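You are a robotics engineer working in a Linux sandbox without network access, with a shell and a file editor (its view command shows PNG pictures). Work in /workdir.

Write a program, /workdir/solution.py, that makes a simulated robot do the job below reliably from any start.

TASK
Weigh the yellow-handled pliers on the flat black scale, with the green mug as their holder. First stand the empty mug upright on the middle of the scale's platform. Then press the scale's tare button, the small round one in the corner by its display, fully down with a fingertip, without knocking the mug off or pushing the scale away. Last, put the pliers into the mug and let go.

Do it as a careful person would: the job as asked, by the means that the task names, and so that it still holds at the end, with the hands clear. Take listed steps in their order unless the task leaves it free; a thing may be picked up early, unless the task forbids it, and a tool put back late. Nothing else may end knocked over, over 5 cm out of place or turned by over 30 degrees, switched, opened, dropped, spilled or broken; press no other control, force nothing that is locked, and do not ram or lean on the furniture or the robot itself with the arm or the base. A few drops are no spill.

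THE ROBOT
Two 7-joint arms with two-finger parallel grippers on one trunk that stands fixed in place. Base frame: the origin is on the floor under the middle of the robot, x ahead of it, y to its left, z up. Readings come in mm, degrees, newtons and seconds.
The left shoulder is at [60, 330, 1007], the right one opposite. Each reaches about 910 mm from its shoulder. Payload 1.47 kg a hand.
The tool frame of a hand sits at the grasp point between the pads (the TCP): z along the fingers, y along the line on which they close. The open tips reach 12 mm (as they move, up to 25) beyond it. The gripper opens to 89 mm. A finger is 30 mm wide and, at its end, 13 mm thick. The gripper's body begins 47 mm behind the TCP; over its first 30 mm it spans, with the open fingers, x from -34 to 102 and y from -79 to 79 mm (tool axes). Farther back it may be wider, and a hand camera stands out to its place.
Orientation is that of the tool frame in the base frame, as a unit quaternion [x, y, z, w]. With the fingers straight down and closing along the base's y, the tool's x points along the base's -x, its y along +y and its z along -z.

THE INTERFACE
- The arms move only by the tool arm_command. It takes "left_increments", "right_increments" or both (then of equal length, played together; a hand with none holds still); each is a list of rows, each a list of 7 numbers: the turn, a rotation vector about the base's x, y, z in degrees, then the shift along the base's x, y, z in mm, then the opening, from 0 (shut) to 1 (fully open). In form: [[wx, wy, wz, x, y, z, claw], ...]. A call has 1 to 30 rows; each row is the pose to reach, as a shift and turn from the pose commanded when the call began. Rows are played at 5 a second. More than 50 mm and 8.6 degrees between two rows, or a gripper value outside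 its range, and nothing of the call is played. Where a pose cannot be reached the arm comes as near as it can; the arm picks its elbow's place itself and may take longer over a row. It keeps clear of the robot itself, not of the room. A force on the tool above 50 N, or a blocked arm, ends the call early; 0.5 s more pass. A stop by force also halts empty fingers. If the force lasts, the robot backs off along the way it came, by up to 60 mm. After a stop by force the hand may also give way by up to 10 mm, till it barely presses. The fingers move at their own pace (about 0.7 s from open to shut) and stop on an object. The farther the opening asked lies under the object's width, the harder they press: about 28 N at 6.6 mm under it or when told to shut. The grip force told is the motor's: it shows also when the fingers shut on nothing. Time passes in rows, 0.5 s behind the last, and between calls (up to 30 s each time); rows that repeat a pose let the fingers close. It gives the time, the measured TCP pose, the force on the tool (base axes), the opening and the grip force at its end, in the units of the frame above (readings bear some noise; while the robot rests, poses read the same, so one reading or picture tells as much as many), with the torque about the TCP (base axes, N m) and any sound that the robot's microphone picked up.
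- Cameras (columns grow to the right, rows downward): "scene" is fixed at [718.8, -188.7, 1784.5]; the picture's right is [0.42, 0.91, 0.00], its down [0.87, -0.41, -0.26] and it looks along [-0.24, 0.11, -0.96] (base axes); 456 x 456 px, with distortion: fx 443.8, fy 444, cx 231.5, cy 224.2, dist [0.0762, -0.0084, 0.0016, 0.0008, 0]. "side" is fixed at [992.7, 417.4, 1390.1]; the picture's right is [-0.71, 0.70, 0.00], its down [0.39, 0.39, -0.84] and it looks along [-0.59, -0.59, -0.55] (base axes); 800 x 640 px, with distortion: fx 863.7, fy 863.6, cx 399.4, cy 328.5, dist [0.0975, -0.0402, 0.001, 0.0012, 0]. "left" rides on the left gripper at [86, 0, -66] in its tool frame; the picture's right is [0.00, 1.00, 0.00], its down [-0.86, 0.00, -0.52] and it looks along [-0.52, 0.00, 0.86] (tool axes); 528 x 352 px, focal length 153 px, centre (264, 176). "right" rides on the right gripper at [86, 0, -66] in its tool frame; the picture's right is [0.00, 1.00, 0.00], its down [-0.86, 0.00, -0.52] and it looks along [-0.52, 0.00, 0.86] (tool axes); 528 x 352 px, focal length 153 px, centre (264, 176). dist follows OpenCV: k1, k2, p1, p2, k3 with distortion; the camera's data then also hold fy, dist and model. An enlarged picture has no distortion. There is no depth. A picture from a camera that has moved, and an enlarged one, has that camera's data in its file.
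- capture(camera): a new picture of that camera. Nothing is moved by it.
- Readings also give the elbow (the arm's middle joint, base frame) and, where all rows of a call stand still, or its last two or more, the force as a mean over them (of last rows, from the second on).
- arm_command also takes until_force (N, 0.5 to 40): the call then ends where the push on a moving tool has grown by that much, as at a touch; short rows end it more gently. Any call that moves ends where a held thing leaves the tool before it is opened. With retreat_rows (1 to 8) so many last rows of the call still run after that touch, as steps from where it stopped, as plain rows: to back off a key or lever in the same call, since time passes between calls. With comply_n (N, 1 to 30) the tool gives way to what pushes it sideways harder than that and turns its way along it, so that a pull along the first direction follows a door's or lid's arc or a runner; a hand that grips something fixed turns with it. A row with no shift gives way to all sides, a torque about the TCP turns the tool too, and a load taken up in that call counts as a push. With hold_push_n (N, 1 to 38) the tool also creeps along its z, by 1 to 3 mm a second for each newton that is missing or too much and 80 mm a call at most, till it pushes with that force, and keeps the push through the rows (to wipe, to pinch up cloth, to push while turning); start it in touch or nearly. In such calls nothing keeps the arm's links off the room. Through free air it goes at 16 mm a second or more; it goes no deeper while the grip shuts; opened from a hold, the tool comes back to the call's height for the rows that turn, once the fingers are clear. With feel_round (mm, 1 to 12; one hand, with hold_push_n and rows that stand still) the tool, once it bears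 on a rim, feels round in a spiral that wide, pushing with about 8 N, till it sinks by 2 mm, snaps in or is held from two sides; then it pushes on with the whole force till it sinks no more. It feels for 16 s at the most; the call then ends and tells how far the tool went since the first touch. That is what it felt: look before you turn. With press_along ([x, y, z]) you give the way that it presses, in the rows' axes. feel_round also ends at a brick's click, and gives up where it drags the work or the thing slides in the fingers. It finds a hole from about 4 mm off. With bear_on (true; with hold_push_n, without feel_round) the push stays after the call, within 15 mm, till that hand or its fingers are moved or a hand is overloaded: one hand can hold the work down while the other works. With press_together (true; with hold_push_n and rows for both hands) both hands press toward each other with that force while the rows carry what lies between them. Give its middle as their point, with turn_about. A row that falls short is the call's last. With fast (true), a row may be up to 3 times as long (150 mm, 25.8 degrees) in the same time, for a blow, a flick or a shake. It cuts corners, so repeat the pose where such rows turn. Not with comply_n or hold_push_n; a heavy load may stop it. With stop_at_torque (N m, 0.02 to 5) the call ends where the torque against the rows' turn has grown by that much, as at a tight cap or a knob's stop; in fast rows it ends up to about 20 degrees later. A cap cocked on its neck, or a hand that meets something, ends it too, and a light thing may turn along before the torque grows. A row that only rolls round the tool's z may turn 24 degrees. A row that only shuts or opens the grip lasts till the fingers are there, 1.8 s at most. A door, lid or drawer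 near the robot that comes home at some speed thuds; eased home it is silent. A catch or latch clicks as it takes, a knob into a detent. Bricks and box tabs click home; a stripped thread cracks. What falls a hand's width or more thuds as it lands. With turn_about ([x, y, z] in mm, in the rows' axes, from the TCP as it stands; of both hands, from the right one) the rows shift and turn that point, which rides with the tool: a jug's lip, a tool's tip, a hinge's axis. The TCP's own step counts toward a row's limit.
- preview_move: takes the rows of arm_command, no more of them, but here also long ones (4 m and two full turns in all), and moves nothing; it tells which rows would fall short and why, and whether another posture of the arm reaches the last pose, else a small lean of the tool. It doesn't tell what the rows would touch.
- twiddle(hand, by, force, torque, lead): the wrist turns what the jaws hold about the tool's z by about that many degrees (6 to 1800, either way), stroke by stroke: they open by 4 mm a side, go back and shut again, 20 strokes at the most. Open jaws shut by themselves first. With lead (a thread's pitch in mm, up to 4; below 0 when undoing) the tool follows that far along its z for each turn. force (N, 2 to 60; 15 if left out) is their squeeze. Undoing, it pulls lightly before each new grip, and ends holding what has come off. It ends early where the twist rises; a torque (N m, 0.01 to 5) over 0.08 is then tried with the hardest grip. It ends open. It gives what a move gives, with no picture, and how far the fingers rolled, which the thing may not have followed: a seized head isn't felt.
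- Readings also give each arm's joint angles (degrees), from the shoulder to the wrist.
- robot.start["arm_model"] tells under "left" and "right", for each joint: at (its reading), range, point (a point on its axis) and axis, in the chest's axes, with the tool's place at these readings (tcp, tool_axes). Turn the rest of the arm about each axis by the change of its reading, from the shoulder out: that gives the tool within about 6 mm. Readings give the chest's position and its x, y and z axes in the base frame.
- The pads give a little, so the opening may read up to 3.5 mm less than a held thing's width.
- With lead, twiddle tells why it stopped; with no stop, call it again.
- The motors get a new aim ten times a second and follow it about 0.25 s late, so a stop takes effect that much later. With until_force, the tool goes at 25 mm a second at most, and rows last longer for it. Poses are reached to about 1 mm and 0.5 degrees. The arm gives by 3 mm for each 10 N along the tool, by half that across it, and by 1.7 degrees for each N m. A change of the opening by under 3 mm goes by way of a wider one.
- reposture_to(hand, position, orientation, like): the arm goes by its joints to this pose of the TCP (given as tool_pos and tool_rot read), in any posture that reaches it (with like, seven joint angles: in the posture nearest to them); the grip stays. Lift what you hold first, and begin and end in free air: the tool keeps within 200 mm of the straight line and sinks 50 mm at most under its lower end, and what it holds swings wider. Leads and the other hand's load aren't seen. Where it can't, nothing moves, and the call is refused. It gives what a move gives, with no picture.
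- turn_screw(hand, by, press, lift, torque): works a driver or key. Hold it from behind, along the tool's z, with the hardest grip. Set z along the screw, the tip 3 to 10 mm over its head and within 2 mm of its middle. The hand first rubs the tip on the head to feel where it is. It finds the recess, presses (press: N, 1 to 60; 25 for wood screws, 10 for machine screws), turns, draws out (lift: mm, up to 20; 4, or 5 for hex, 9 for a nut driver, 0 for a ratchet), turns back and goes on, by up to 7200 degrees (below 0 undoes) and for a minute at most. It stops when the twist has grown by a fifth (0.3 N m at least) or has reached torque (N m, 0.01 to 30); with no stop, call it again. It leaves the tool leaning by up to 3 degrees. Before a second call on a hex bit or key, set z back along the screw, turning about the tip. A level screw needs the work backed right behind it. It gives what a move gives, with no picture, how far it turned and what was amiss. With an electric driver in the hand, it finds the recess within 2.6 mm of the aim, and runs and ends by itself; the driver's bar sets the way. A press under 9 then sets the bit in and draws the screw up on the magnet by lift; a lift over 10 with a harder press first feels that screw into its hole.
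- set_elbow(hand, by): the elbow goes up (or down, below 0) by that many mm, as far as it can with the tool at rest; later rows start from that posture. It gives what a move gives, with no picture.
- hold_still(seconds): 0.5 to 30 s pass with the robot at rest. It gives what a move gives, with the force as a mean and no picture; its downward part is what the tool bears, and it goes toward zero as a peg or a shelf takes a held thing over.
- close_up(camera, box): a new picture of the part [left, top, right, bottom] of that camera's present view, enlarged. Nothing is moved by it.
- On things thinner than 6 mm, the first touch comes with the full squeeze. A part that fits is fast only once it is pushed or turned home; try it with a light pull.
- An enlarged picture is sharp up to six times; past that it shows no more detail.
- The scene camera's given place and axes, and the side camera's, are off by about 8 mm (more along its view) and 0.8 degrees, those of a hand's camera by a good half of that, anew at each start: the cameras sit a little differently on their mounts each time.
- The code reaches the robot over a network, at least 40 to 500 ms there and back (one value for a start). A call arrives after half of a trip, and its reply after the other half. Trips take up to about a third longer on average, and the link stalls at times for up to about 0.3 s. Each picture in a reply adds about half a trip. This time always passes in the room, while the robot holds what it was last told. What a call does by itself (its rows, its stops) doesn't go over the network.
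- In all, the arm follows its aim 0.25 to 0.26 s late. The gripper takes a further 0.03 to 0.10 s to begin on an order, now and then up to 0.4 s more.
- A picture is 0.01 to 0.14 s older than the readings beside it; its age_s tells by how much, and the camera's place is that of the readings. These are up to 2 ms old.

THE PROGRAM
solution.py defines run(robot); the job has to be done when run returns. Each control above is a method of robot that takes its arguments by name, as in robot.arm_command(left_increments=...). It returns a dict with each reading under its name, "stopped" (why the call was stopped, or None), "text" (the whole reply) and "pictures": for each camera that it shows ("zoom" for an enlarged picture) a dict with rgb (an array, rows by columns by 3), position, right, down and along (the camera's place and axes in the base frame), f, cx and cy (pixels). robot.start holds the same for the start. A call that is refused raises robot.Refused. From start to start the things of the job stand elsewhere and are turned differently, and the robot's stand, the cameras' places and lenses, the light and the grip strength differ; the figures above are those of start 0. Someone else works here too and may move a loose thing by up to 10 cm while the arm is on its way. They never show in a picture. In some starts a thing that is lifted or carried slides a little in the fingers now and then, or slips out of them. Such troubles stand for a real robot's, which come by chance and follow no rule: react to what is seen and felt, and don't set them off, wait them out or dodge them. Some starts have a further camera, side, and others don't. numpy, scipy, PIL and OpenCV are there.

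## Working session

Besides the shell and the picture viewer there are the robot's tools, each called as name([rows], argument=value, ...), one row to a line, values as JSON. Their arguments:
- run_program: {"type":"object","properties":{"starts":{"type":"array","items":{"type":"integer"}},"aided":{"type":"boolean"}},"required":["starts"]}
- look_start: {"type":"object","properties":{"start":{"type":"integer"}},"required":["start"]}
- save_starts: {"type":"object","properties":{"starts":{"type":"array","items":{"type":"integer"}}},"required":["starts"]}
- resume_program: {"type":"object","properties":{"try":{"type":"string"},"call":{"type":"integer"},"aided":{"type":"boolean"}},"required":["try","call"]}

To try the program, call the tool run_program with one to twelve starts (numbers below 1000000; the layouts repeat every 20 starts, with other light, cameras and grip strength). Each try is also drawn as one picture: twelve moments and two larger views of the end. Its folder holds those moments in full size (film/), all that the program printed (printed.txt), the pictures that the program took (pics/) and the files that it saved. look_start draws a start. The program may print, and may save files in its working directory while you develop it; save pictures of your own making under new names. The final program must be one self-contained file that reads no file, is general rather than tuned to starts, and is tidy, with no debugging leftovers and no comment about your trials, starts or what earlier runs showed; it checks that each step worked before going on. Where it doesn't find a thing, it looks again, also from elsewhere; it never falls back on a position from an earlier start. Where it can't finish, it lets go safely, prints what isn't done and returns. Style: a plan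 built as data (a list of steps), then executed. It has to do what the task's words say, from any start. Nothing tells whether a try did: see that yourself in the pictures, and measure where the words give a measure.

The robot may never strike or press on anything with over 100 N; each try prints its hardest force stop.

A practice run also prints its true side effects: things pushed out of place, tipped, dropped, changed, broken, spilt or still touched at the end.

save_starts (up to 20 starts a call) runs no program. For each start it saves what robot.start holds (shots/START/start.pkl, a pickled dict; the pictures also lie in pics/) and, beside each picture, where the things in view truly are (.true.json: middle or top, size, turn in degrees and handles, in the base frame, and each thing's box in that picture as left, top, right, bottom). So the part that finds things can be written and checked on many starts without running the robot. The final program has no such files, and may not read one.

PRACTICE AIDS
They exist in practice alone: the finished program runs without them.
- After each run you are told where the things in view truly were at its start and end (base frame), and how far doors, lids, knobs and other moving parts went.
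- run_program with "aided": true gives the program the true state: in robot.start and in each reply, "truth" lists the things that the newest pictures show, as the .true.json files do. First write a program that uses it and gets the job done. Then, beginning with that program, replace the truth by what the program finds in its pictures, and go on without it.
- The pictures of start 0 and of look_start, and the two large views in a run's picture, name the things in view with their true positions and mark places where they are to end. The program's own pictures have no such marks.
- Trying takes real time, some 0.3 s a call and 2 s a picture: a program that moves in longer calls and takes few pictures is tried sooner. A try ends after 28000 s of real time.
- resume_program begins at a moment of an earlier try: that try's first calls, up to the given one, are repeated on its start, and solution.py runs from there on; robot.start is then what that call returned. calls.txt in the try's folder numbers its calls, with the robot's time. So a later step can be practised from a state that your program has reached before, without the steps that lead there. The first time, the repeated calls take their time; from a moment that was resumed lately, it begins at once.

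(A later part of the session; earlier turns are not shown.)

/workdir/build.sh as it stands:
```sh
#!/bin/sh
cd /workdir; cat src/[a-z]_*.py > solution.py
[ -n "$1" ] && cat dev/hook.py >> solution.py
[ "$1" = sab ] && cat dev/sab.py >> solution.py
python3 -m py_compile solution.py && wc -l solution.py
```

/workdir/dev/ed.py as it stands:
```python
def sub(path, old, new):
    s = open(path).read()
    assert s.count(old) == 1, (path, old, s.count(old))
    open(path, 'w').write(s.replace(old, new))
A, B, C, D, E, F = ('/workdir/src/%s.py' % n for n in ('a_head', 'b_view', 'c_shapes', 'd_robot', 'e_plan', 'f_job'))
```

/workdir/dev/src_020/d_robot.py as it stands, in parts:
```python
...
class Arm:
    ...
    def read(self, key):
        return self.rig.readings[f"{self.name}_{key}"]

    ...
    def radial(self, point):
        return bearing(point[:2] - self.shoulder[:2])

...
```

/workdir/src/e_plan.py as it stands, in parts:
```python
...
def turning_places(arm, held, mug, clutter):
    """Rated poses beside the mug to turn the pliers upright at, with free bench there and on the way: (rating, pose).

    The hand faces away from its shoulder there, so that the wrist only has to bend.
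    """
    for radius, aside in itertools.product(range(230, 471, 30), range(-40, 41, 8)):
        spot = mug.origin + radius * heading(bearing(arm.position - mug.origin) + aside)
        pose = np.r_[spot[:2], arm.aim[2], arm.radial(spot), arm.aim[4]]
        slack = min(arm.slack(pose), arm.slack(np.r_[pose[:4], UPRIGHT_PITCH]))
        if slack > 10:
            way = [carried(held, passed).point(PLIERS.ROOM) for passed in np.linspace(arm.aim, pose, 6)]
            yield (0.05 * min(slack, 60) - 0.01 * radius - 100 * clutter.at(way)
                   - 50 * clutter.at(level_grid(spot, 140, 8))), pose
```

```bash
cd /workdir && cat src/b_view.py src/c_shapes.py
```

```text
# ---------------------------------------------------------------- pictures

LIGHT, GREEN, ORANGE = range(3)


def brighter_half(values):
    """The typical channels of the brighter half of these pixels: those of the bench, as a rule."""
    pixels = values.reshape(-1, 3)
    return np.median(pixels[pixels[:, LIGHT] >= np.median(pixels[:, LIGHT])], axis=0)


class View:
    """A picture and its camera, corrected by the mount's error (shift and turn in its own axes)."""

    def __init__(self, camera, picture, error):
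        self.camera = camera
        self.rgb = picture["rgb"]
        self.given_eye = np.array(picture["position"], float)
        self.given_axes = Rotation.from_matrix(
            np.column_stack([picture[axis] for axis in ("right", "down", "along")])).as_matrix()
        self.focal = np.array([picture["f"], picture.get("fy", picture["f"])])
        self.middle = np.array([picture["cx"], picture["cy"]]) - 0.5
        self.distortion = picture.get("dist", np.zeros(5))
        self.size = np.array(self.rgb.shape[1::-1])
        self.correct(error)

    def correct(self, error):
        self.eye = self.given_eye + self.given_axes @ error[:3]
        self.axes = self.given_axes @ turn(error[3:])

    @cached_property
    def channels(self):
        """LIGHT, GREEN and ORANGE as logarithms: their steps don't depend on exposure or colour cast."""
        r, g, b = cv2.split(np.log(cv2.GaussianBlur(self.rgb.astype(np.float32), (0, 0), 0.6) + 15))
        return cv2.merge([(r + g + b) / 3, g - 0.75 * r - 0.25 * b, r - b])

    @cached_property
    def usual(self):
        return brighter_half(self.channels[::4, ::4])

    def project(self, points):
        local = (points - self.eye) @ self.axes
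        x, y = (np.clip(local[..., i] / np.maximum(local[..., 2], 1e-3), -9, 9) for i in (0, 1))
        k1, k2, p1, p2, k3 = self.distortion
        r2 = np.minimum(x * x + y * y, 1)
        gain = 1 + r2 * (k1 + r2 * (k2 + r2 * k3))
        bent = [x * gain + 2 * p1 * x * y + p2 * (r2 + 2 * x * x),
                y * gain + 2 * p2 * x * y + p1 * (r2 + 2 * y * y)]
        return np.stack(bent, -1) * self.focal + self.middle

    def contains(self, pixels):
        return ((pixels >= 0) & (pixels <= self.size - 1)).all(-1)

    def sample(self, points):
        """The channels at a two-dimensional array of points, and which of them are in the picture."""
        pixels = self.project(points).astype(np.float32)
        values = cv2.remap(self.channels, pixels, None, cv2.INTER_LINEAR, borderMode=cv2.BORDER_REPLICATE)
        return values, self.contains(pixels)


def level_grid(centre, reach, step):
    """Points on the level plane through `centre`; columns run along x, rows along y."""
    x, y = np.meshgrid(*[np.arange(-reach, reach + step / 2, step)] * 2)
    return centre + np.stack([x, y, np.zeros_like(x)], -1)


def texture_features(view, centre, reach):
    """SIFT features of the view rectified to a level plane: rays (camera axes), angles, descriptors."""
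    step = reach / 250
    grid = level_grid(centre, reach, step)
    values, inside = view.sample(grid)
    light = values[..., LIGHT]
    detail = np.clip(128 + 600 * (light - cv2.GaussianBlur(light, (0, 0), 9)), 0, 255).astype(np.uint8)
    mask = cv2.erode(inside.astype(np.uint8), np.ones((13, 13)))
    keys, descriptors = cv2.SIFT_create(2500, contrastThreshold=0.02).detectAndCompute(detail, mask)
    points = grid[0, 0] + step * np.array([(*key.pt, 0) for key in keys]).reshape(-1, 3)
    return (points - view.eye) @ view.axes, np.array([key.angle for key in keys]), descriptors


def match_texture(views, centre, reach):
    """For each pair of views, the rays that show the same spots: (view, rays, view, rays)."""
    features = [(view, *texture_features(view, centre, reach)) for view in views]
    features = [entry for entry in features if len(entry[1]) > 10]
    pairs = []
    for (a, rays_a, angle_a, code_a), (b, rays_b, angle_b, code_b) in itertools.combinations(features, 2):
        same = [(best.queryIdx, best.trainIdx) for best, second in cv2.BFMatcher().knnMatch(code_a, code_b, 2)
                if best.distance < 0.8 * second.distance
                and abs(wrap(angle_a[best.queryIdx] - angle_b[best.trainIdx])) < 20]
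        if len(same) >= 10:
            i, j = np.array(same[::1 + len(same) // 120]).T
            pairs.append((a, rays_a[i], b, rays_b[j]))
    return pairs


def mismatch(pairs, height):
    """How far apart matched rays meet the level plane at this height."""
    def spots(view, rays):
        ways = rays @ view.axes.T
        return view.eye[:2] + ways[:, :2] * (height - view.eye[2]) / ways[:, 2:]

    return np.vstack([spots(a, rays_a) - spots(b, rays_b) for a, rays_a, b, rays_b in pairs])


def commonest_height(pairs, heights):
    """The height at which most of the matched texture lies."""
    return max(heights, key=lambda height: np.exp(-(mismatch(pairs, height) ** 2).sum(1) / 20 ** 2).sum())


def adjust_cameras(pairs, height):
    """The mounts' errors and the bench's height that make the views agree, and the misfit that is left."""
    spread = {"left": [5] * 3 + [0.5] * 3, "right": [5] * 3 + [0.5] * 3, "scene": [8] * 3 + [0.8] * 3}
    views = {view for pair in pairs for view in pair[::2]}

    def errors(guess):
        return dict(zip(spread, guess[1:].reshape(-1, 6) * list(spread.values())))

    def residuals(guess):
        for view in views:
            view.correct(errors(guess)[view.camera])
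        return np.r_[mismatch(pairs, guess[0]).ravel(), guess[1:]]

    guess = np.r_[height, np.zeros(6 * len(spread))]
    for tolerance in (8, 2.5, 0.7):
        guess = least_squares(residuals, guess, loss="cauchy", f_scale=tolerance, max_nfev=25).x
    return errors(guess), guess[0], np.median(np.abs(residuals(guess)))


# ---------------------------------------------------------------- the things' shapes
#
# A shape gives its edges as an eye (in the thing's own frame) sees them: rows of point, direction and
# channel. Looking from the eye along an edge's direction, the channel is higher on the left.
# It lies within `size` of its `middle` and counts as seen when a share of `enough` of its edges shows.
# It rests on its `feet`, or on one of them where it `leans` on something (by these angles about its x and y).

def polyline(corners, channel, spacing=3.0):
    rows = []
    for a, b in zip(np.array(corners[:-1], float), np.array(corners[1:], float)):
        count = max(1, round(np.linalg.norm(b - a) / spacing))
        rows += [[*(a + (b - a) * (i + 0.5) / count), *unit(b - a), channel] for i in range(count)]
    return np.array(rows)


def ring(radius, height, channel, count=60):
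    """A level circle, anticlockwise from above."""
    angles = np.arange(count) * 360 / count
    return np.column_stack([radius * heading(angles) + height * UP, heading(angles + 90), [channel] * count])


def backwards(edges):
    return edges * [1, 1, 1, -1, -1, -1, 1]


def prism_outline(top, bottom, eye):
    """Where the two anticlockwise rims of a prism form its outline, with the prism on the left."""
    parts = []
    for rim, end_seen, way in ((top, eye[2] > top[0, 2], 1), (bottom, eye[2] < bottom[0, 2], -1)):
        wall_seen = (np.cross(rim[:, 3:6], UP) * (eye - rim[:, :3])).sum(1) > 0
        part = rim[wall_seen != end_seen]
        parts.append(part if (way > 0) == end_seen else backwards(part))
    return np.vstack(parts)


class Mug:
    """Origin in the middle of the rim, z along the axis, x toward the handle."""

    name = "mug"
    RADIUS, HEIGHT, DEPTH = 39.6, 95.0, 87.0
    middle, size, enough = (0, 0, -HEIGHT / 2), 75, 0.18
    feet, leans = [(RADIUS, 0, -HEIGHT), (-RADIUS, 0, -HEIGHT)], [(0, 14), (0, 26)]
    yaw_step, gapes = 40, (0,)
    HANDLE = polyline([(41, 0, -14), (50, 0, -12), (61, 0, -14), (69, 0, -24), (71, 0, -38), (69, 0, -52),
                       (61, 0, -66), (50, 0, -76), (41, 0, -80)], GREEN, 5)
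    GLAZE = backwards(ring(37.7, 0, GREEN))
    RIMS = ring(RADIUS, -1, GREEN), ring(RADIUS - 1.5, 1 - HEIGHT, GREEN)

    def body_edges(self, eye):
        parts = [prism_outline(*self.RIMS, eye)] + [self.GLAZE] * int(eye[2] > 5)
        if np.hypot(*eye[:2]) > self.RADIUS:
            spread = np.degrees(np.arccos(self.RADIUS / np.hypot(*eye[:2])))
            slope = np.hypot(*eye[:2]) / np.linalg.norm(eye + self.HEIGHT / 2 * UP)
            for side in (1, -1):
                spot = self.RADIUS * heading(bearing(eye) + side * spread)
                parts.append(polyline([spot - 88 * UP, spot - 4 * UP][::side], GREEN, 4 / slope))
        return np.vstack(parts)

    def covers(self, points, eye):
        """Which points lie in line with the mug's body."""
        ways = unit(points - eye)
        samples = points[:, None] + np.arange(-150, 150, 3)[:, None] * ways[:, None]
        return ((np.hypot(samples[..., 0], samples[..., 1]) < self.RADIUS + 2)
                & (np.abs(samples[..., 2] + self.HEIGHT / 2) < self.HEIGHT / 2 + 2)).any(1)

    def edges(self, eye, gape=0.0):
        handle = np.vstack([self.HANDLE, backwards(self.HANDLE)])
        across = unit(np.cross(handle[:, 3:6], eye - handle[:, :3]))
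        handle[:, :3] += across * (5 + 2.3 * across[:, 1:2] ** 2)
        return np.vstack([self.body_edges(eye), handle[~self.covers(handle[:, :3], eye)]])


class Scale:
    """Origin in the middle of the top, y from the display toward the platform."""

    name = "scale"
    middle, size, enough = (0, 0, 0), 135, 0.3
    feet, leans = [(0, 0, -18)], []
    yaw_step, gapes = 4, (0,)
    HALF_SIZE, CORNER = np.array([84.5, 109.5]), 20.0
    PLATFORM = np.array([0.0, 18.0, 0.0])
    BUTTON = np.array([55.0, -86.0, 3.0])
    DISPLAY, DISPLAY_HALF_SIZE = np.array([0.0, -86.0, 0.5]), np.array([30.0, 12.0, 0.0])

    def __init__(self):
        corners = [(1, 1), (-1, 1), (-1, -1), (1, -1), (1, 1)]
        outline = [np.r_[(self.HALF_SIZE - self.CORNER) * corner, 0] + self.CORNER * heading(90 * i + angle)
                   for i, corner in enumerate(corners) for angle in range(0, 91, 30)][:17]
        self.rims = [polyline([point - depth * UP for point in outline], LIGHT, 6) for depth in (2, 5)]
        self.display = polyline([self.DISPLAY + self.DISPLAY_HALF_SIZE * (*corner, 0) for corner in corners], LIGHT)

    def edges(self, eye, gape=0.0):
        return np.vstack([backwards(prism_outline(*self.rims, eye)), self.display])


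class Pliers:
    """Origin in the pivot, x toward the ends of the handles; `gape` is the angle by which they stand open.

    HOLDS are the places along x to carry them by, SQUEEZES those to shut them at, the best first.
    ROOM is the patch of bench that they and the fingers around them need.
    """

    name = "pliers"
    middle, size, enough = (50, 0, 0), 85, 0.3
    NOSE, GUARDS, END, HALF_THICKNESS = -30.0, 26.0, 133.0, 8.5
    feet = [(NOSE, 0, -HALF_THICKNESS), (END, 0, -HALF_THICKNESS), (90, 32, 0), (90, -32, 0)]
    leans = [(0, -40), (0, -25), (0, -12), (0, 12), (0, 25), (0, 40), (-50, 0), (50, 0), (90, 0)]
    yaw_step, gapes = 5, (0, 12, 25)
    HOLDS, SQUEEZES = (85, 73, 97, 62, 108), (22, 34, -20)
    ROOM = [(x, y, 0) for x in range(-35, 140, 8) for y in range(-64, 65, 8)]
    HALF = np.vstack([
        polyline([(23, 2.5, 4), (36, 5, 2), (48, 8, 0), (60, 11.2, 0), (75, 14.5, 0), (88, 15.6, 0), (100, 15, 0),
                  (110, 13.3, 0), (126, 10.5, 0), (133, 10.5, 0), (133.5, 20.5, 0), (125, 23.5, 1),
                  (118, 19.5, 7), (110, 20, 7.5), (100, 21.5, 7.5), (90, 22, 7.5), (80, 21.5, 7.5), (70, 20, 7.5),
                  (60, 17.5, 7.5), (49, 16, 7), (41, 20, 2), (37, 18.5, 4), (27, 28, 4), (22, 27, 4),
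                  (24, 16, 4), (23, 2.5, 4)], ORANGE, 4),
        polyline([(42, 20.5, 0), (50, 24.5, 0), (60, 28, 0), (70, 30.3, 0), (80, 31.7, 0), (90, 32, 0),
                  (100, 31.3, 0), (110, 29.3, 0), (118, 26.7, 0), (124, 24, 0)], LIGHT, 4),
        polyline([(5, 10, 0), (22, 13.5, 0)], LIGHT, 4),
        polyline([(-6.5, -11.3, 0), (-18, -11.3, 0), (-30, -3.5, 0), (-30, 0, 0)], LIGHT, 4)])

    def edges(self, eye, gape=0.0):
        swing = turn(gape / 2 * UP).T
        half = np.column_stack([self.HALF[:, :3] @ swing, self.HALF[:, 3:6] @ swing, self.HALF[:, 6]])
        both = np.vstack([half, backwards(half * [1, -1, 1, 1, -1, 1, 1])])
        return both if eye[2] > 0 else both * [1, -1, -1, 1, -1, -1, 1]


MUG, SCALE, PLIERS = Mug(), Scale(), Pliers()


# ---------------------------------------------------------------- fitting shapes to pictures

CLEAR_STEP = np.array([0.35, 0.14, 0.3])
RESTING, FREE = np.array([1, 1, 0, 0, 0, 1, 1]), np.ones(7)


@dataclass
class Thing:
    """A shape at a pose; `support` is the share of its edges that the last pictures bore out."""

    shape: object
    origin: np.ndarray
    axes: np.ndarray
    gape: float = 0.0
    support: float = 0.0

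    def point(self, local):
        return self.origin + np.asarray(local) @ self.axes.T

    def local(self, point):
        return (point - self.origin) @ self.axes

    @property
    def middle(self):
        return self.point(self.shape.middle)

    @property
    def bottom(self):
        return self.point(self.shape.feet)[:, 2].min()

    @property
    def yaw(self):
        return bearing(self.axes[:, 0])

    @property
    def tilt(self):
        return np.degrees(np.arccos(np.clip(self.axes[2, 2], -1, 1)))

    def distance(self, other):
        """How far it lies from another pose of the same thing."""
        return max(np.linalg.norm(self.origin - other.origin), np.linalg.norm(self.middle - other.middle))

    def moved(self, step):
        """After a shift, a turn about the origin and a change of gape."""
        return Thing(self.shape, self.origin + step[:3], turn(step[3:6]) @ self.axes,
                     float(np.clip(self.gape + step[6], 0, 30)))

    def edges(self, view):
        """Points, the directions across the line of sight in which the channel falls, and the channels."""
        edges = self.shape.edges(self.local(view.eye), self.gape)
        points = self.point(edges[:, :3])
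        return points, unit(np.cross(edges[:, 3:6] @ self.axes.T, view.eye - points)), edges[:, 6].astype(int)


def seek_edges(thing, view, reach):
    """For the thing's edges: how each answers to a step of the pose, how far off it shows, and how clearly."""
    points, across, channel = thing.edges(view)
    pixel = np.linalg.norm(thing.origin - view.eye) / view.focal[0]
    width = max(2, round(1.1 * pixel / 0.3))
    offsets = np.arange(-round(reach / 0.3) - width, round(reach / 0.3) + width + 1) * 0.3
    values, inside = view.sample(points[:, None] + offsets[:, None] * across[:, None])
    rows = np.arange(len(points))
    profile = values[rows, :, channel] / CLEAR_STEP[channel, None]
    fall, offsets = profile[:, :-2 * width] - profile[:, 2 * width:], offsets[width:-width]
    fall[:, 1:-1] *= (fall[:, 1:-1] >= fall[:, :-2]) & (fall[:, 1:-1] >= fall[:, 2:])
    best = 1 + (np.minimum(fall, 2 + 0.1 * fall) * np.exp(-0.5 * (offsets / reach) ** 2))[:, 1:-1].argmax(1)
    swing = np.radians(np.cross(points - thing.origin, across))
    halves = np.where(rows < len(rows) / 2, 0.5, -0.5) * np.sign(thing.local(view.eye)[2]) * (thing.shape is PLIERS)
    response = np.column_stack([across, swing, halves * (swing @ thing.axes[:, 2])])
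    return response, offsets[best], np.clip(2 * fall[rows, best] - 1, 0, 1) * inside.all(1)


def refine(thing, views, freedom=RESTING, reaches=(8, 6, 4, 3, 2.5, 2.5)):
    """Move the thing, within its freedom, until its edges lie on those in the pictures."""
    for reach in reaches:
        response, offset, strength = zip(*[seek_edges(thing, view, reach) for view in views])
        counts = [len(part) for part in offset]
        response, offset, strength = np.vstack(response) * freedom, np.concatenate(offset), np.concatenate(strength)
        step = np.zeros(7)
        for tolerance in (reach, reach / 2, reach / 3, reach / 4):
            weighted = response.T * strength / (1 + ((offset - response @ step) / tolerance) ** 2) ** 2
            step = np.linalg.solve(weighted @ response + 0.05 * np.eye(7), weighted @ offset)
        thing = thing.moved(step)
    borne_out = np.split(strength * (np.abs(offset - response @ step) < 1.3), np.cumsum(counts)[:-1])
    thing.support = np.sqrt(np.mean([part.mean() ** 2 for part in borne_out]))
    return thing


def edge_field(view, grid):
    """On the grid: for each channel the direction in which it falls, of length near 1 at a clear edge."""
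    values, inside = view.sample(grid)
    values = cv2.GaussianBlur(values, (0, 0), 0.9)
    fall = -0.4 * np.stack([cv2.Sobel(values, -1, 1, 0), cv2.Sobel(values, -1, 0, 1)], -1) / CLEAR_STEP[:, None]
    fall /= np.sqrt((fall ** 2).sum(-1, keepdims=True) + 0.5)
    return (fall * inside[..., None, None]).astype(np.float32)


def search(guesses, view, reach, step):
    """Slide the guesses (all with one origin) over their level plane; the three best fits that lie apart."""
    centre, margin = guesses[0].origin, round(150 / step)
    grid = level_grid(centre, step * (round(reach / step) + margin), step)
    field = np.ascontiguousarray(np.moveaxis(edge_field(view, grid), (2, 3), (0, 1)))
    size = len(grid) - 2 * margin
    scores = np.zeros((len(guesses), size, size), np.float32)
    for guess, score in zip(guesses, scores):
        points, across, channel = (part[::round(step / 3)] for part in guess.edges(view))
        spots = view.eye + (points - view.eye) * (centre[2] - view.eye[2]) / (points[:, 2:] - view.eye[2])
        cells = np.rint((spots - centre)[:, :2] / step).astype(int) + margin
        weights = (unit(across[:, :2]) / len(points)).tolist()
        for (column, row), (x, y), c in zip(np.clip(cells, 0, 2 * margin), weights, channel):
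            part = field[c, :, row:row + size, column:column + size]
            score += x * part[0] + y * part[1]
    fits = []
    for _ in range(3):
        index, row, column = np.unravel_index(scores.argmax(), scores.shape)
        fits.append(replace(guesses[index], origin=grid[row + margin, column + margin], support=scores.max()))
        apart = round(reach / step / 6)
        scores[:, max(0, row - apart):row + apart + 1, max(0, column - apart):column + apart + 1] = -1
    return fits


def resting(shape, spot, yaw=0, lean=(0, 0), gape=0):
    """The shape resting on a level surface, with its origin over this spot."""
    axes = turn(yaw * UP) @ turn([*lean, 0])
    return Thing(shape, spot - Thing(shape, np.zeros(3), axes).bottom * UP, axes, gape)


def resting_guesses(shape, spot, lean=(0, 0), coarseness=1):
    return [resting(shape, spot, yaw, lean, gape)
            for yaw in range(0, 360, shape.yaw_step * coarseness) for gape in shape.gapes[::coarseness]]


def turn_handle(mug, views):
    """The mug turned about its axis to where its handle shows."""
    def greenness(angle):
        turned, total = mug.moved(np.r_[0, 0, 0, angle * mug.axes[:, 2], 0]), 0
        for view in views:
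            free = ~MUG.covers(MUG.HANDLE[:, :3], turned.local(view.eye))
            values, inside = view.sample(turned.point(MUG.HANDLE[None, :, :3]))
            green = values[0, :, GREEN] - view.usual[GREEN]
            total += (np.clip(green, 0, 0.35) - 0.1) @ (free & inside[0])
        return total

    return mug.moved(np.r_[0, 0, 0, max(range(0, 360, 4), key=greenness) * mug.axes[:, 2], 0])


def find_resting(shape, views, spot, reach, lean=(0, 0)):
    """The best fit of a shape that rests on a level surface, at this spot's height and within reach of it."""
    guesses, freedom = resting_guesses(shape, spot, lean), FREE if any(lean) else RESTING
    fits = [refine(guess, views, freedom) for view in views for guess in search(guesses, view, reach, 3)]
    if shape is MUG:
        fits = [refine(turn_handle(fit, views), views, freedom, reaches=(4, 3, 2.5)) for fit in fits]
    return max(fits, key=lambda thing: thing.support)


def read_display(scale, view):
    """What the display shows: "zero" (one digit), "load" (three), or None where it can't be made out."""
    x, y = np.meshgrid(np.arange(-27, 27.5, 0.5), np.arange(-4, 8.5, 0.5))
    values, inside = view.sample(scale.point(SCALE.DISPLAY + np.stack([x, y, np.zeros_like(x)], -1)))
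    ink = values[..., LIGHT] < np.percentile(values[..., LIGHT], 85) - 0.4
    left, figure, sign, right = (ink[(low < x) & (x < high)].mean()
                                 for low, high in ((-25, -18), (-15, -4), (4, 15), (18, 25)))
    if inside.all() and 0.2 < figure < 0.85:
        if max(left, right) < 0.03 and 0.2 < sign < 0.85:
            return "zero"
        if 0.15 < min(left, right) and max(left, right) < 0.85:
            return "load"
    return None


def yellow_above(mug, views, radius, low, high):
    """The volume (cm3) in this part of the space over the mug's rim that looks yellow in two views or more."""
    points = np.vstack([level_grid(height * UP, radius, 3).reshape(1, -1, 3) for height in range(low, high, 3)])
    votes = 0
    for view in views:
        values, inside = view.sample(mug.point(points))
        votes = votes + (inside & (values[..., ORANGE] - view.usual[ORANGE] > 0.4))
    return ((votes >= 2) & (np.hypot(points[..., 0], points[..., 1]) < radius)).sum() * 0.3 ** 3


def handles_stick_out(mug, views):
    """Whether the pliers' handles come out of the mug's mouth and stand above it."""
    return min(yellow_above(mug, views, 33, -15, 3), yellow_above(mug, views, 85, 30, 75)) > 2
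```

```bash
cd /workdir && cat src/d_robot.py; cat dev/plan.py; cat dev/hook.py
```

```text
# ---------------------------------------------------------------- the robot
#
# A pose is [x, y, z, yaw, pitch]. The fingers close along a level line, the hand's camera stands out
# toward `yaw`, and `pitch` leans the fingers that way from straight down.

CAMERAS = ("scene", "left", "right")
FULL_GAP = 89.0


def tool_axes(yaw, pitch):
    x, z = heading(yaw) * cos(pitch) + UP * sin(pitch), heading(yaw) * sin(pitch) - UP * cos(pitch)
    return np.column_stack([x, heading(yaw - 90), z])


def shifted(pose, shift):
    return pose + np.r_[shift, 0, 0]


def at_height(pose, height):
    return shifted(pose, (height - pose[2]) * UP)


def backed(pose, distance):
    return shifted(pose, -distance * tool_axes(*pose[3:])[:, 2])


def fingertip(gap):
    """How far the fingers reach beyond the TCP at this gap."""
    return np.sqrt(55 ** 2 - (gap / 2 - 9) ** 2) - 30.5


class Arm:
    """One arm: `aim` is the pose last commanded; `way_back` leads to where its load can be set down."""

    WRIST_BEHIND, WRIST_ASIDE, SPAN = 247.0, 76.0, 649.0

    def __init__(self, rig, name):
        self.rig, self.name = rig, name
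        self.side = 1 if name == "left" else -1
        start = rig.robot.start
        self.shoulder = start["chest position"] + np.dot(start["arm_model"][name]["point"][1], start["chest axes"])
        self.aim = np.r_[self.position, self.radial(self.position), 0]
        self.aim = self.pose
        self.opening = 1.0
        self.way_back = []

    def read(self, key):
        return self.rig.readings[f"{self.name}_{key}"]

    @property
    def position(self):
        return np.array(self.read("tool_pos"))

    @property
    def axes(self):
        return Rotation.from_quat(self.read("tool_rot")).as_matrix()

    @property
    def pose(self):
        pitch = np.degrees(np.arctan2(self.axes[2, 0], -self.axes[2, 2]))
        return np.r_[self.position, wrap(bearing(self.axes[:, 1]) + 90, self.aim[3]), pitch]

    def radial(self, point):
        return bearing(point[:2] - self.shoulder[:2])

    def slack(self, pose):
        """How far the pose lies within the ring that the arm works well in."""
        along = tool_axes(*pose[3:])[:, 2]
        wrist = pose[:3] - self.WRIST_BEHIND * along - self.shoulder
        stretch = np.hypot(wrist @ along, np.linalg.norm(np.cross(wrist, along)) - self.WRIST_ASIDE)
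        return min(self.SPAN - stretch, np.hypot(*wrist[:2]) - 200)

    def is_at(self, pose, tolerance=6.0):
        return np.linalg.norm(self.position - pose[:3]) < tolerance and np.abs(self.pose - pose)[3:].max() < 3

    def command(self, rows, **options):
        return self.rig.call("arm_command", **{f"{self.name}_increments": rows}, **options)

    def swing(self, pose):
        """Go through free air: by the joints into the elbow-up posture, or else straight."""
        radial = self.radial(pose)
        with suppress(Trouble):
            self.rig.call("reposture_to", hand=self.name, position=pose[:3].tolist(),
                          orientation=Rotation.from_matrix(tool_axes(*pose[3:])).as_quat().tolist(),
                          like=[-self.side * radial, 30, 0, 90, 0, 60 - pose[4], self.side * (pose[3] - radial)])
            self.aim = pose
        if not self.is_at(pose):
            self.aim = self.pose
            self.go(pose)

    def move(self, pose, pace=30.0, guard=None):
        """Go straight there at `pace` mm a row, or until the push has grown by `guard`; False if stopped."""
        self.way_back.insert(0, self.aim)
        way = pose - self.aim
        count = 1 + int(max(np.linalg.norm(way[:3]) / pace, np.hypot(*way[3:]) / 6))
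        for part in np.array_split(np.linspace(self.aim, pose, count + 1)[1:], 1 + count // 29):
            back = tool_axes(*self.aim[3:]).T
            rows = [[*Rotation.from_matrix(tool_axes(*aim[3:]) @ back).as_rotvec(degrees=True),
                     *(aim - self.aim)[:3], self.opening] for aim in [*part, part[-1]]]
            reply = self.command(rows, **({"until_force": guard} if guard else {}))
            self.aim = part[-1]
            if reply["stopped"] or not self.is_at(self.aim):
                self.aim = self.pose
                break
        return not reply["stopped"]

    def go(self, pose, pace=30.0, guard=None):
        """Move there, making up for what the arm stays behind its aim; it mustn't meet anything."""
        for tolerance in (2.5, 6):
            if not self.move(pose, pace, guard):
                raise Trouble(f"the {self.name} arm stopped: {self.rig.readings['stopped']}")
            if self.is_at(pose, tolerance):
                return
            self.aim = self.pose
        raise Trouble(f"the {self.name} arm fell short")

    def grip(self, gap):
        self.opening = gap / FULL_GAP
        self.command([[0, 0, 0, 0, 0, 0, self.opening]] * 2)
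        self.way_back = []

    def push(self):
        """The mean upward force on the tool."""
        self.rig.call("hold_still", seconds=1)
        return self.read("mean force")[2]

    def ease_off(self):
        """Rise until the hand no longer bears on anything."""
        for _ in range(5):
            if self.push() < 1:
                return
            self.move(shifted(self.aim, 4 * UP))
        raise Trouble(f"the {self.name} hand bears on something")

    @property
    def is_gripping(self):
        return self.read("finger_gap") > self.opening * FULL_GAP + 3 and self.read("finger_force") > 8


class Rig:
    """The robot with its arms, its newest readings and the errors of its cameras' mounts."""

    def __init__(self, robot):
        self.robot = robot
        self.readings = dict(robot.start)
        self.arms = {name: Arm(self, name) for name in ("left", "right")}
        self.errors = {camera: np.zeros(6) for camera in CAMERAS}
        self.first_views = {camera: View(camera, robot.start["pictures"][camera], self.errors[camera])
                            for camera in CAMERAS}
        self.first_frames = {name: (arm.position, arm.axes) for name, arm in self.arms.items()}

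    def call(self, control, **arguments):
        try:
            reply = getattr(self.robot, control)(**arguments)
        except self.robot.Refused as refusal:
            raise Trouble(f"{control} was refused: {refusal}") from refusal
        self.readings.update(reply)
        return reply

    def other(self, arm):
        return self.arms["left" if arm.name == "right" else "right"]

    def capture(self, camera):
        return View(camera, self.call("capture", camera=camera)["pictures"][camera], self.errors[camera])

    def look(self, camera, centre, radius):
        """A new picture, enlarged to what lies within `radius` of `centre`."""
        lens = self.first_views[camera]
        if camera in self.arms:
            position, axes = self.first_frames[camera]
            centre = position + axes @ ((centre - self.arms[camera].position) @ self.arms[camera].axes)
        across = unit(np.cross(centre - lens.eye, lens.axes.T[:2]))
        corners = np.clip(lens.project(centre + radius * np.vstack([across, -across])), 0, lens.size)
        steps = np.gcd(*lens.size)
        step = lens.size // steps
        size = step * int(np.clip(np.ceil(np.ptp(corners, axis=0) / step).max(), np.ceil(steps / 6), steps))
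        corner = np.clip((corners.min(0) + corners.max(0) - size) // 2, 0, lens.size - size).astype(int)
        reply = self.call("close_up", camera=camera, box=[*corner.tolist(), *(corner + size).tolist()])
        return View(camera, reply["pictures"]["zoom"], self.errors[camera])
exec(open('/workdir/dev/common.py').read())
class A(Arm):
    def __init__(s,name): s.name=name; s.side=1 if name=='left' else -1; s.shoulder=np.array([60,330*s.side,1007.])
    position=property(lambda s:s.aim[:3])
ARMS=[A('left'),A('right')]
ims=[]
for run in sys.argv[1:]:
    L=load(run)
    k=[i for i,l in enumerate(L) if 'pliers/find/sight_on_bench/look' in l['tag']][0]
    V=[l['view'] for l in L[k:k+3]]
    p=Thing(PLIERS,*[l for l in L[k:] if l['fits']][0]['fits'][-1][1:])
    mug=Thing(MUG,*[f for l in L[:k] for f in l['fits'] if f[0]=='mug'][-1][1:])
    c=Clutter(V,p); t=time.time()
    opts=list(pliers_grasps(ARMS,p,PLIERS.HOLDS,mug,c)); arm,pose,gap=best_of(opts,'')
    held=in_hand(p,pose); arm.aim=shifted(pose,75*UP)
    b,=best_of(turning_places(arm,held,mug,c),''); sl,=best_of(pliers_slides(ARMS,p,c),'')
    cl=[c.at(p.point([(along + x, side * (gap / 2 + y), 0) for x in range(-18, 19, 4) for y in range(2, 27, 4) for side in (1, -1)])) for along in PLIERS.HOLDS]
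    print(run,arm.name[0],'along %.0f'%p.local(pose[:3])[0],pose,'->',b,'slide',sl[:2],' '.join('%.3f'%x for x in cl),'%.1fs'%(time.time()-t))
    G=level_grid(p.middle,320,2); im=cv2.remap(V[0].rgb,V[0].project(G).astype('f4'),None,cv2.INTER_LINEAR)[:,:,::-1].copy()
    for q in np.linspace(arm.aim,b,4):
        e=((carried(held,q).point([(-30,0,0),(133,0,0)])-G[0,0])[:,:2]/2).astype(int); cv2.arrowedLine(im,tuple(e[1]),tuple(e[0]),(0,0,255),1)
    ims.append(im)
tile(ims,6,260)


# ================================================================ DEV HOOKS
import pickle, sys, time, traceback
np.set_printoptions(precision=1, suppress=True, linewidth=200)
LOG, TRUTH, LINES, SPENT = [], {}, [], {}
def note(*a):
    LINES.append(' '.join(str(x) for x in a))
_print = print
def print(*a):
    _print(*a); note('PRINT', *a)
def _truth(r):
    t = r.get('truth') or []
    if isinstance(t, dict): t = t['things']
    for x in t: TRUTH[x['name']] = x
def _true(shape):
    T = TRUTH
    try:
        if shape is MUG:
            t = T['mug']; c = np.array(t['centre']) - 18.7 * heading(t['yaw']); c[2] = t['foot_top_z'][1]; return c, t['yaw'], t['tilt']
        if shape is SCALE:
            t = T['kitchen scale pan']; return np.array(t['top']) - turn(t['yaw'] * UP) @ Scale.PLATFORM, t['yaw'], 0
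        t = T['pliers']; a = t['yaw']; c = np.array(t['centre']) - 51.2 * heading(a) - 9.1 * heading(a + 90); c[2] = t['foot_top_z'][0] + 8.5; return c, a, t['tilt']
    except KeyError: return None
def _cmp(th):
    s = '%s %s yaw %.0f tilt %.0f gape %.0f s %.2f' % (th.shape.name, th.origin, th.yaw, th.tilt, th.gape, th.support)
    t = _true(th.shape)
    if t: s += '  ERR %s a %.0f ttilt %s' % (th.origin - t[0], wrap(th.yaw - t[1]), t[2])
    return s
def _stack():
    return '/'.join(f.name for f in traceback.extract_stack()[:-2] if f.filename == __file__ or 'solution' in f.filename if not f.name.startswith('_') and f.name not in ('run', 'attempt', 'command', 'move', '<genexpr>', '<listcomp>', '<module>'))
_call = Rig.call
def _Call(self, control, **k):
    t0 = time.time(); r = _call(self, control, **k); _truth(r); SPENT[control] = SPENT.get(control, 0) + time.time() - t0
    if control == 'close_up':
        LOG.append(dict(cam=k['camera'], tag=_stack(), pic=r['pictures']['zoom'], truth=dict(TRUTH), time=self.readings['time'], fits=[],
                        state={q: v for q, v in self.readings.items() if q not in ('pictures', 'text', 'truth', 'arm_model')}))
    elif control == 'capture': pass
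    elif control != 'hold_still':
        a = self.arms[k.get('hand') or ('left' if 'left_increments' in k else 'right')]
        extra = [(q, r[q]) for q in r if q not in self.robot.start and 'joints allow' not in q and 'stopped' not in q and 'mean' not in q]
        note('  %6.1f' % r['time'], a.name[0], _stack(), a.pose, 'q', np.array(a.read('joint angles')).astype(int), 'E', np.array(a.read('elbow')).astype(int), 'F', a.read('ft_force'), 'gap', a.read('finger_gap'), a.read('finger_force'), (r['stopped'] or '')[:100], extra or '')
    else:
        note('   still', [(r.get(n + '_mean force'), r.get(n + '_moment')) for n in self.arms])
    return r
Rig.call = _Call
def _fit(views, th):
    for l in LOG[-len(views):]: l['fits'].append((th.shape.name, th.origin, th.axes, th.gape, th.support))
_sight = Job.recognise
def _Sight(self, thing, *a, **k):
    r = _sight(self, thing, *a, **k)
    note('SEE', len(LOG) - len(self.views), [v.camera[0] for v in self.views], _cmp(r) if r else 'NONE ' + thing.shape.name, *(FITS if len(FITS) > 2 else ())); FITS.clear()
    if r: _fit(self.views, r)
    return r
Job.recognise = _Sight
_seat = Job.check_seat
def _Seat(self):
    before = self.held; _seat(self); th = carried(self.held, self.arm.pose); _fit(self.views, th)
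    note('SEAT', len(LOG) - len(self.views), _cmp(th), 'shift', self.held.origin - before.origin, 'turn', Rotation.from_matrix(self.held.axes @ before.axes.T).as_rotvec(degrees=True))
Job.check_seat = _Seat
_fr = find_resting
def find_resting(shape, views, spot, reach, lean=(0, 0)):
    r = _fr(shape, views, spot, reach, lean); FITS.append('%d,%d:%.2f/%.0f' % (*lean, r.support, r.tilt)); return r
FITS = []
_ya = handles_stick_out
def handles_stick_out(mug, views):
    note('YELLOW', yellow_above(mug, views, 33, -15, 3), yellow_above(mug, views, 85, 30, 75)); return _ya(mug, views)
_rd = read_display
def read_display(scale, view):
    r = _rd(scale, view); note('DISPLAY', view.camera, r); return r
_init = Job.__init__
JOBS = []
RESUME_TARED = True
def _Init(self, robot):
    _init(self, robot); JOBS.append(self); _truth(robot.start)
Job.__init__ = _Init
_run = run
def run(robot):
    t0 = time.time()
    if robot.start['time'] > 1:
        robot.start.setdefault('arm_model', {'left': {'point': [[60.0, 330.0, 0.0], [60.0, 330.0, 0.0], [1.6, 415.2, 274.2], [41.0, 385.4, 291.8], [312.9, 172.1, 354.6], [312.9, 172.1, 354.6], [371.5, 123.8, 257.6]]}, 'right': {'point': [[60.0, -330.0, 0.0], [60.0, -330.0, 0.0], [7.0, -466.1, 254.0], [44.2, -437.3, 277.2], [301.0, -215.8, 368.5], [301.0, -215.8, 368.5], [355.8, -163.2, 271.5]]}})
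        robot.start['pictures'] = {c: robot.capture(camera=c)['pictures'][c] for c in CAMERAS}
        def centre(job):
            job.centre = np.array([610., -20, 800])
            for arm in job.rig.arms.values():
                job.arm = arm; arm.opening = 0.99; arm.grip(FULL_GAP); job.clear_hand()
        PLAN[0].actions[0] = centre
        def once(step, first):
            real = step.actions
            def go(job): step.actions = real; first(job)
            step.actions = [go]
        once(PLAN[1], lambda job: None)
        if RESUME_TARED: once(PLAN[2], lambda job: setattr(job, 'tared', True))
    try: _run(robot)
    except Exception:
        note(traceback.format_exc()); _print(traceback.format_exc()[-900:])
    j = JOBS[-1]
    note('bench', j.centre, 'misfit', getattr(j, 'misfit', None), j.rig.errors)
    _print('t=%.0f pics=%d real=%.0f' % (j.rig.readings['time'], len(LOG), time.time() - t0))
    for l in LOG:
        l['pic'] = dict(l['pic']); l['pic']['rgb'] = cv2.imencode('.jpg', l['pic']['rgb'], [cv2.IMWRITE_JPEG_QUALITY, 97, cv2.IMWRITE_JPEG_SAMPLING_FACTOR, cv2.IMWRITE_JPEG_SAMPLING_FACTOR_444])[1]
    LOG[-1].update(errors=j.rig.errors, bench=j.centre[2])
    pickle.dump(LOG, open('log.pkl', 'wb')); open('trace.txt', 'w').write('\n'.join(LINES) + '\n')
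```

```bash
cd /workdir && python3 - <<'E'
exec(open('/workdir/dev/ed.py').read())
sub(E, "pose = np.r_[spot[:2], arm.aim[2], arm.radial(spot), arm.aim[4]]", "pose = np.r_[spot[:2], arm.aim[2], arm.radial(spot), max(arm.aim[4], 15)]")
E
./build.sh dev; ls -d tries/* 2>/dev/null | tail -30; cat dev/common.py
```

```text
1402 solution.py
import sys,pickle,glob,os,time,json
exec(''.join(open(f).read() for f in sorted(glob.glob('/workdir/src/[a-z]_*.py'))))
np.set_printoptions(precision=1,suppress=True,linewidth=200)
Z=np.zeros(6)
def load(run):
    L=pickle.load(open(f'/workdir/runs/{run}/log.pkl','rb')); f=f'/workdir/runs/{run}/cal.pkl'
    f=f'/workdir/dev/cal_{run}.pkl'
    for l in L:
        if l['pic']['rgb'].ndim<3: l['pic']['rgb']=cv2.imdecode(l['pic']['rgb'],1)
    if 'errors' in L[-1]: err,h=L[-1]['errors'],L[-1]['bench']
    elif os.path.exists(f): err,h=pickle.load(open(f,'rb'))
    else:
        T=L[0]['truth']; mid=(np.array(T['mug']['centre'])+T['pliers']['centre']+T['kitchen scale pan']['top'])/3; mid[2]=800
        t=time.time(); V=[View(l['cam'],l['pic'],Z) for l in L if l['tag']=='cal' and l['cam']!='side' and l['pic']['f']!=L[0]['pic']['f'] and l['pic']['f']>153]
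        pairs=match_texture(V,mid,350); err,h,mis=adjust_cameras(pairs,800); print(run,len(V),len(pairs),'h %.2f'%h,'mis %.2f'%mis,time.time()-t)
        pickle.dump((err,h),open(f,'wb'))
    for l in L:
        if l['cam']!='side': l['view']=View(l['cam'],l['pic'],err[l['cam']])
    return L
def plane(view,o,u,v,hu,hv,res,grid=10):
    U,V=np.meshgrid(np.arange(-hu,hu,res),-np.arange(-hv,hv,res))
    P=np.array(o)+U[...,None]*u+V[...,None]*v
    im=cv2.remap(view.rgb,view.project(P).astype('f4'),None,cv2.INTER_CUBIC)[:,:,::-1].copy()
    if grid:
        k=int(round(grid/res)); im[int(round(hv/res))%k::k,::5]=(255,0,255); im[::5,int(round(hu/res))%k::k]=(255,0,255)
        im[int(round(hv/res)),::2]=(0,0,255); im[::2,int(round(hu/res))]=(0,0,255)
    return im
def true_thing(T,name):
    if name=='mug':
        t=T['mug']; c=np.array(t['centre']); a=t['yaw']; c=c-18.7*heading(a); c[2]=t['foot_top_z'][1]; return Thing(MUG,c,turn(a*UP))
    if name=='scale':
        t=T['kitchen scale pan']; R=turn(t['yaw']*UP); return Thing(SCALE,np.array(t['top'])-R@Scale.PLATFORM,R)
    t=T['pliers']; a=t['yaw']; c=np.array(t['centre'])-51.2*heading(a)-9.1*heading(a+90); c[2]=t['foot_top_z'][0]+8.5; return Thing(PLIERS,c,turn(a*UP))
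def draw(view,*things,k=1):
    im=cv2.resize(view.rgb[:,:,::-1],None,fx=k,fy=k,interpolation=cv2.INTER_CUBIC).copy()
    for th in things:
        P,_,ch=th.edges(view)
        for u,c in zip((view.project(P)+.5)*k-.5,ch): cv2.circle(im,(int(round(u[0])),int(round(u[1]))),1,[(0,0,255),(255,0,255),(255,255,0)][c],-1)
    return im
def tile(ims,ncol,H=None,out='/workdir/dev/t.png'):
    H=H or max(i.shape[0] for i in ims)
    ims=[cv2.resize(i,(int(i.shape[1]*H/i.shape[0]),H),interpolation=cv2.INTER_AREA) for i in ims]
    rows=[np.hstack(ims[k:k+ncol]) for k in range(0,len(ims),ncol)]; W=max(r.shape[1] for r in rows)
    cv2.imwrite(out,np.vstack([np.pad(r,((0,0),(0,W-r.shape[1]),(0,0))) for r in rows]))
def diff(f,t): return '%5.1f %5.1f %5.1f a%6.1f g%4.1f s%.2f'%(*(f.origin-t.origin),wrap(f.yaw-t.yaw),f.gape,f.support)
```

```bash
cd /workdir && ls runs | tail -30; python3 dev/plan.py $(cd runs; ls -d 020_* 021_* | head -20)
```

```text
017_start616
017_start717
017_start818
017_start919
018_start515
019_start515
020_start2000
020_start2001
020_start2002
020_start2003
020_start2004
020_start2005
020_start2006
020_start2007
020_start2008
020_start2009
020_start2010
020_start2011
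021_start2012
021_start2013
021_start2014
021_start2015
021_start2016
021_start2017
021_start2018
021_start2019
021_start2035
021_start2046
021_start2047
021_start2055
020_start2000 r along 85 [ 520.9 -344.1  823.2  172.4    0. ] -> [ 721.8 -253.4  898.2    6.6   15. ] slide [0. 0.] 0.007 0.012 0.002 0.017 0.001 0.5s
020_start2001 r along 85 [ 632.2 -268.2  823.1   28.6    0. ] -> [ 721.1 -203.5  898.1   10.8   15. ] slide [-12.5  21.7] 0.004 0.005 0.005 0.005 0.006 0.6s
020_start2002 r along 85 [ 626.8 -251.2  823.1    7.8    0. ] -> [ 729.7 -229.8  898.1    8.5   15. ] slide [0. 0.] 0.003 0.003 0.003 0.002 0.002 0.6s
020_start2003 r along 85 [ 534.4 -241.2  822.9  145.6    0. ] -> [ 726.  -203.4  897.9   10.8   15. ] slide [  0. -25.] 0.007 0.003 0.031 0.002 0.080 0.5s
020_start2004 r along 85 [ 555.9 -247.7  822.5 -120.2    0. ] -> [ 714.1 -189.4  897.5   12.1   15. ] slide [25.  0.] 0.001 0.001 0.001 0.001 0.001 0.5s
020_start2005 r along 85 [ 611.4 -303.3  822.1    2.1    0. ] -> [ 763.2 -265.1  897.1    5.3   15. ] slide [0. 0.] 0.001 0.001 0.002 0.002 0.002 0.5s
020_start2006 r along 85 [ 551.6 -266.7  822.8  -36.6    0. ] -> [ 745.2 -139.8  897.8   15.5   15. ] slide [43.3 25. ] 0.018 0.008 0.098 0.003 0.190 0.6s
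020_start2007 r along 85 [ 615.  -282.   822.6    4.6    0. ] -> [ 746.6 -141.8  897.6   15.3   15. ] slide [ 0. 50.] 0.001 0.005 0.003 0.032 0.020 0.4s
020_start2008 r along 85 [ 555.5 -297.8  823.4 -120.4    0. ] -> [ 762.1 -220.5  898.4    8.9   15. ] slide [0. 0.] 0.001 0.002 0.001 0.002 0.001 0.4s
020_start2009 r along 85 [ 604.6 -269.4  821.5   -0.1    0. ] -> [ 739.9 -145.7  896.5   15.2   15. ] slide [ 0. 25.] 0.001 0.015 0.000 0.061 0.001 0.6s
020_start2010 r along 85 [ 487.1 -257.   823.2  173.1    0. ] -> [ 733.2 -198.4  898.2   11.1   15. ] slide [ 21.7 -12.5] 0.003 0.005 0.027 0.008 0.159 0.5s
020_start2011 r along 85 [ 655.4 -297.8  822.9  -86.9    0. ] -> [ 734.6 -194.2  897.9   11.4   15. ] slide [-21.7 -12.5] 0.029 0.023 0.032 0.024 0.036 0.4s
021_start2012 r along 85 [ 614.6 -255.6  822.3    9.7    0. ] -> [ 751.6 -191.3  897.3   11.3   15. ] slide [0. 0.] 0.002 0.001 0.002 0.001 0.003 0.4s
021_start2013 r along 90 [559.3 146.4 825.9 208.7 -15. ] -> [607.8 168.5 900.9  42.3  15. ] slide [25.  0.] 0.016 0.009 0.029 0.005 0.075 0.4s
021_start2014 r along 85 [ 546.7 -312.6  822.8 -164.5    0. ] -> [ 713.6 -318.3  897.8    1.    15. ] slide [0. 0.] 0.009 0.007 0.010 0.005 0.008 0.4s
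021_start2015 r along 62 [ 540.2 -304.6  822.6  -20.6    0. ] -> [ 735.8 -199.   897.6   11.    15. ] slide [21.7 12.5] 0.089 0.048 0.119 0.011 0.123 0.5s
021_start2016 r along 73 [ 633.8 -366.3  822.3  -13.8    0. ] -> [ 717.4 -258.2  897.3    6.2   15. ] slide [-21.7  12.5] 0.014 0.002 0.042 0.001 0.073 0.6s
021_start2017 r along 73 [ 541.3 -294.4  823.  -141.1    0. ] -> [ 750.  -226.   898.     8.6   15. ] slide [0. 0.] 0.020 0.007 0.047 0.003 0.072 0.5s
021_start2018 r along 85 [ 527.8 -230.9  822.7  185.2    0. ] -> [ 719.  -204.7  897.7   10.8   15. ] slide [  0. -25.] 0.116 0.129 0.085 0.111 0.057 0.5s
021_start2019 r along 85 [ 582.2 -233.8  823.2  168.4    0. ] -> [ 724.6 -198.9  898.2   11.2   15. ] slide [-12.5 -21.7] 0.002 0.001 0.006 0.001 0.030 0.5s
```

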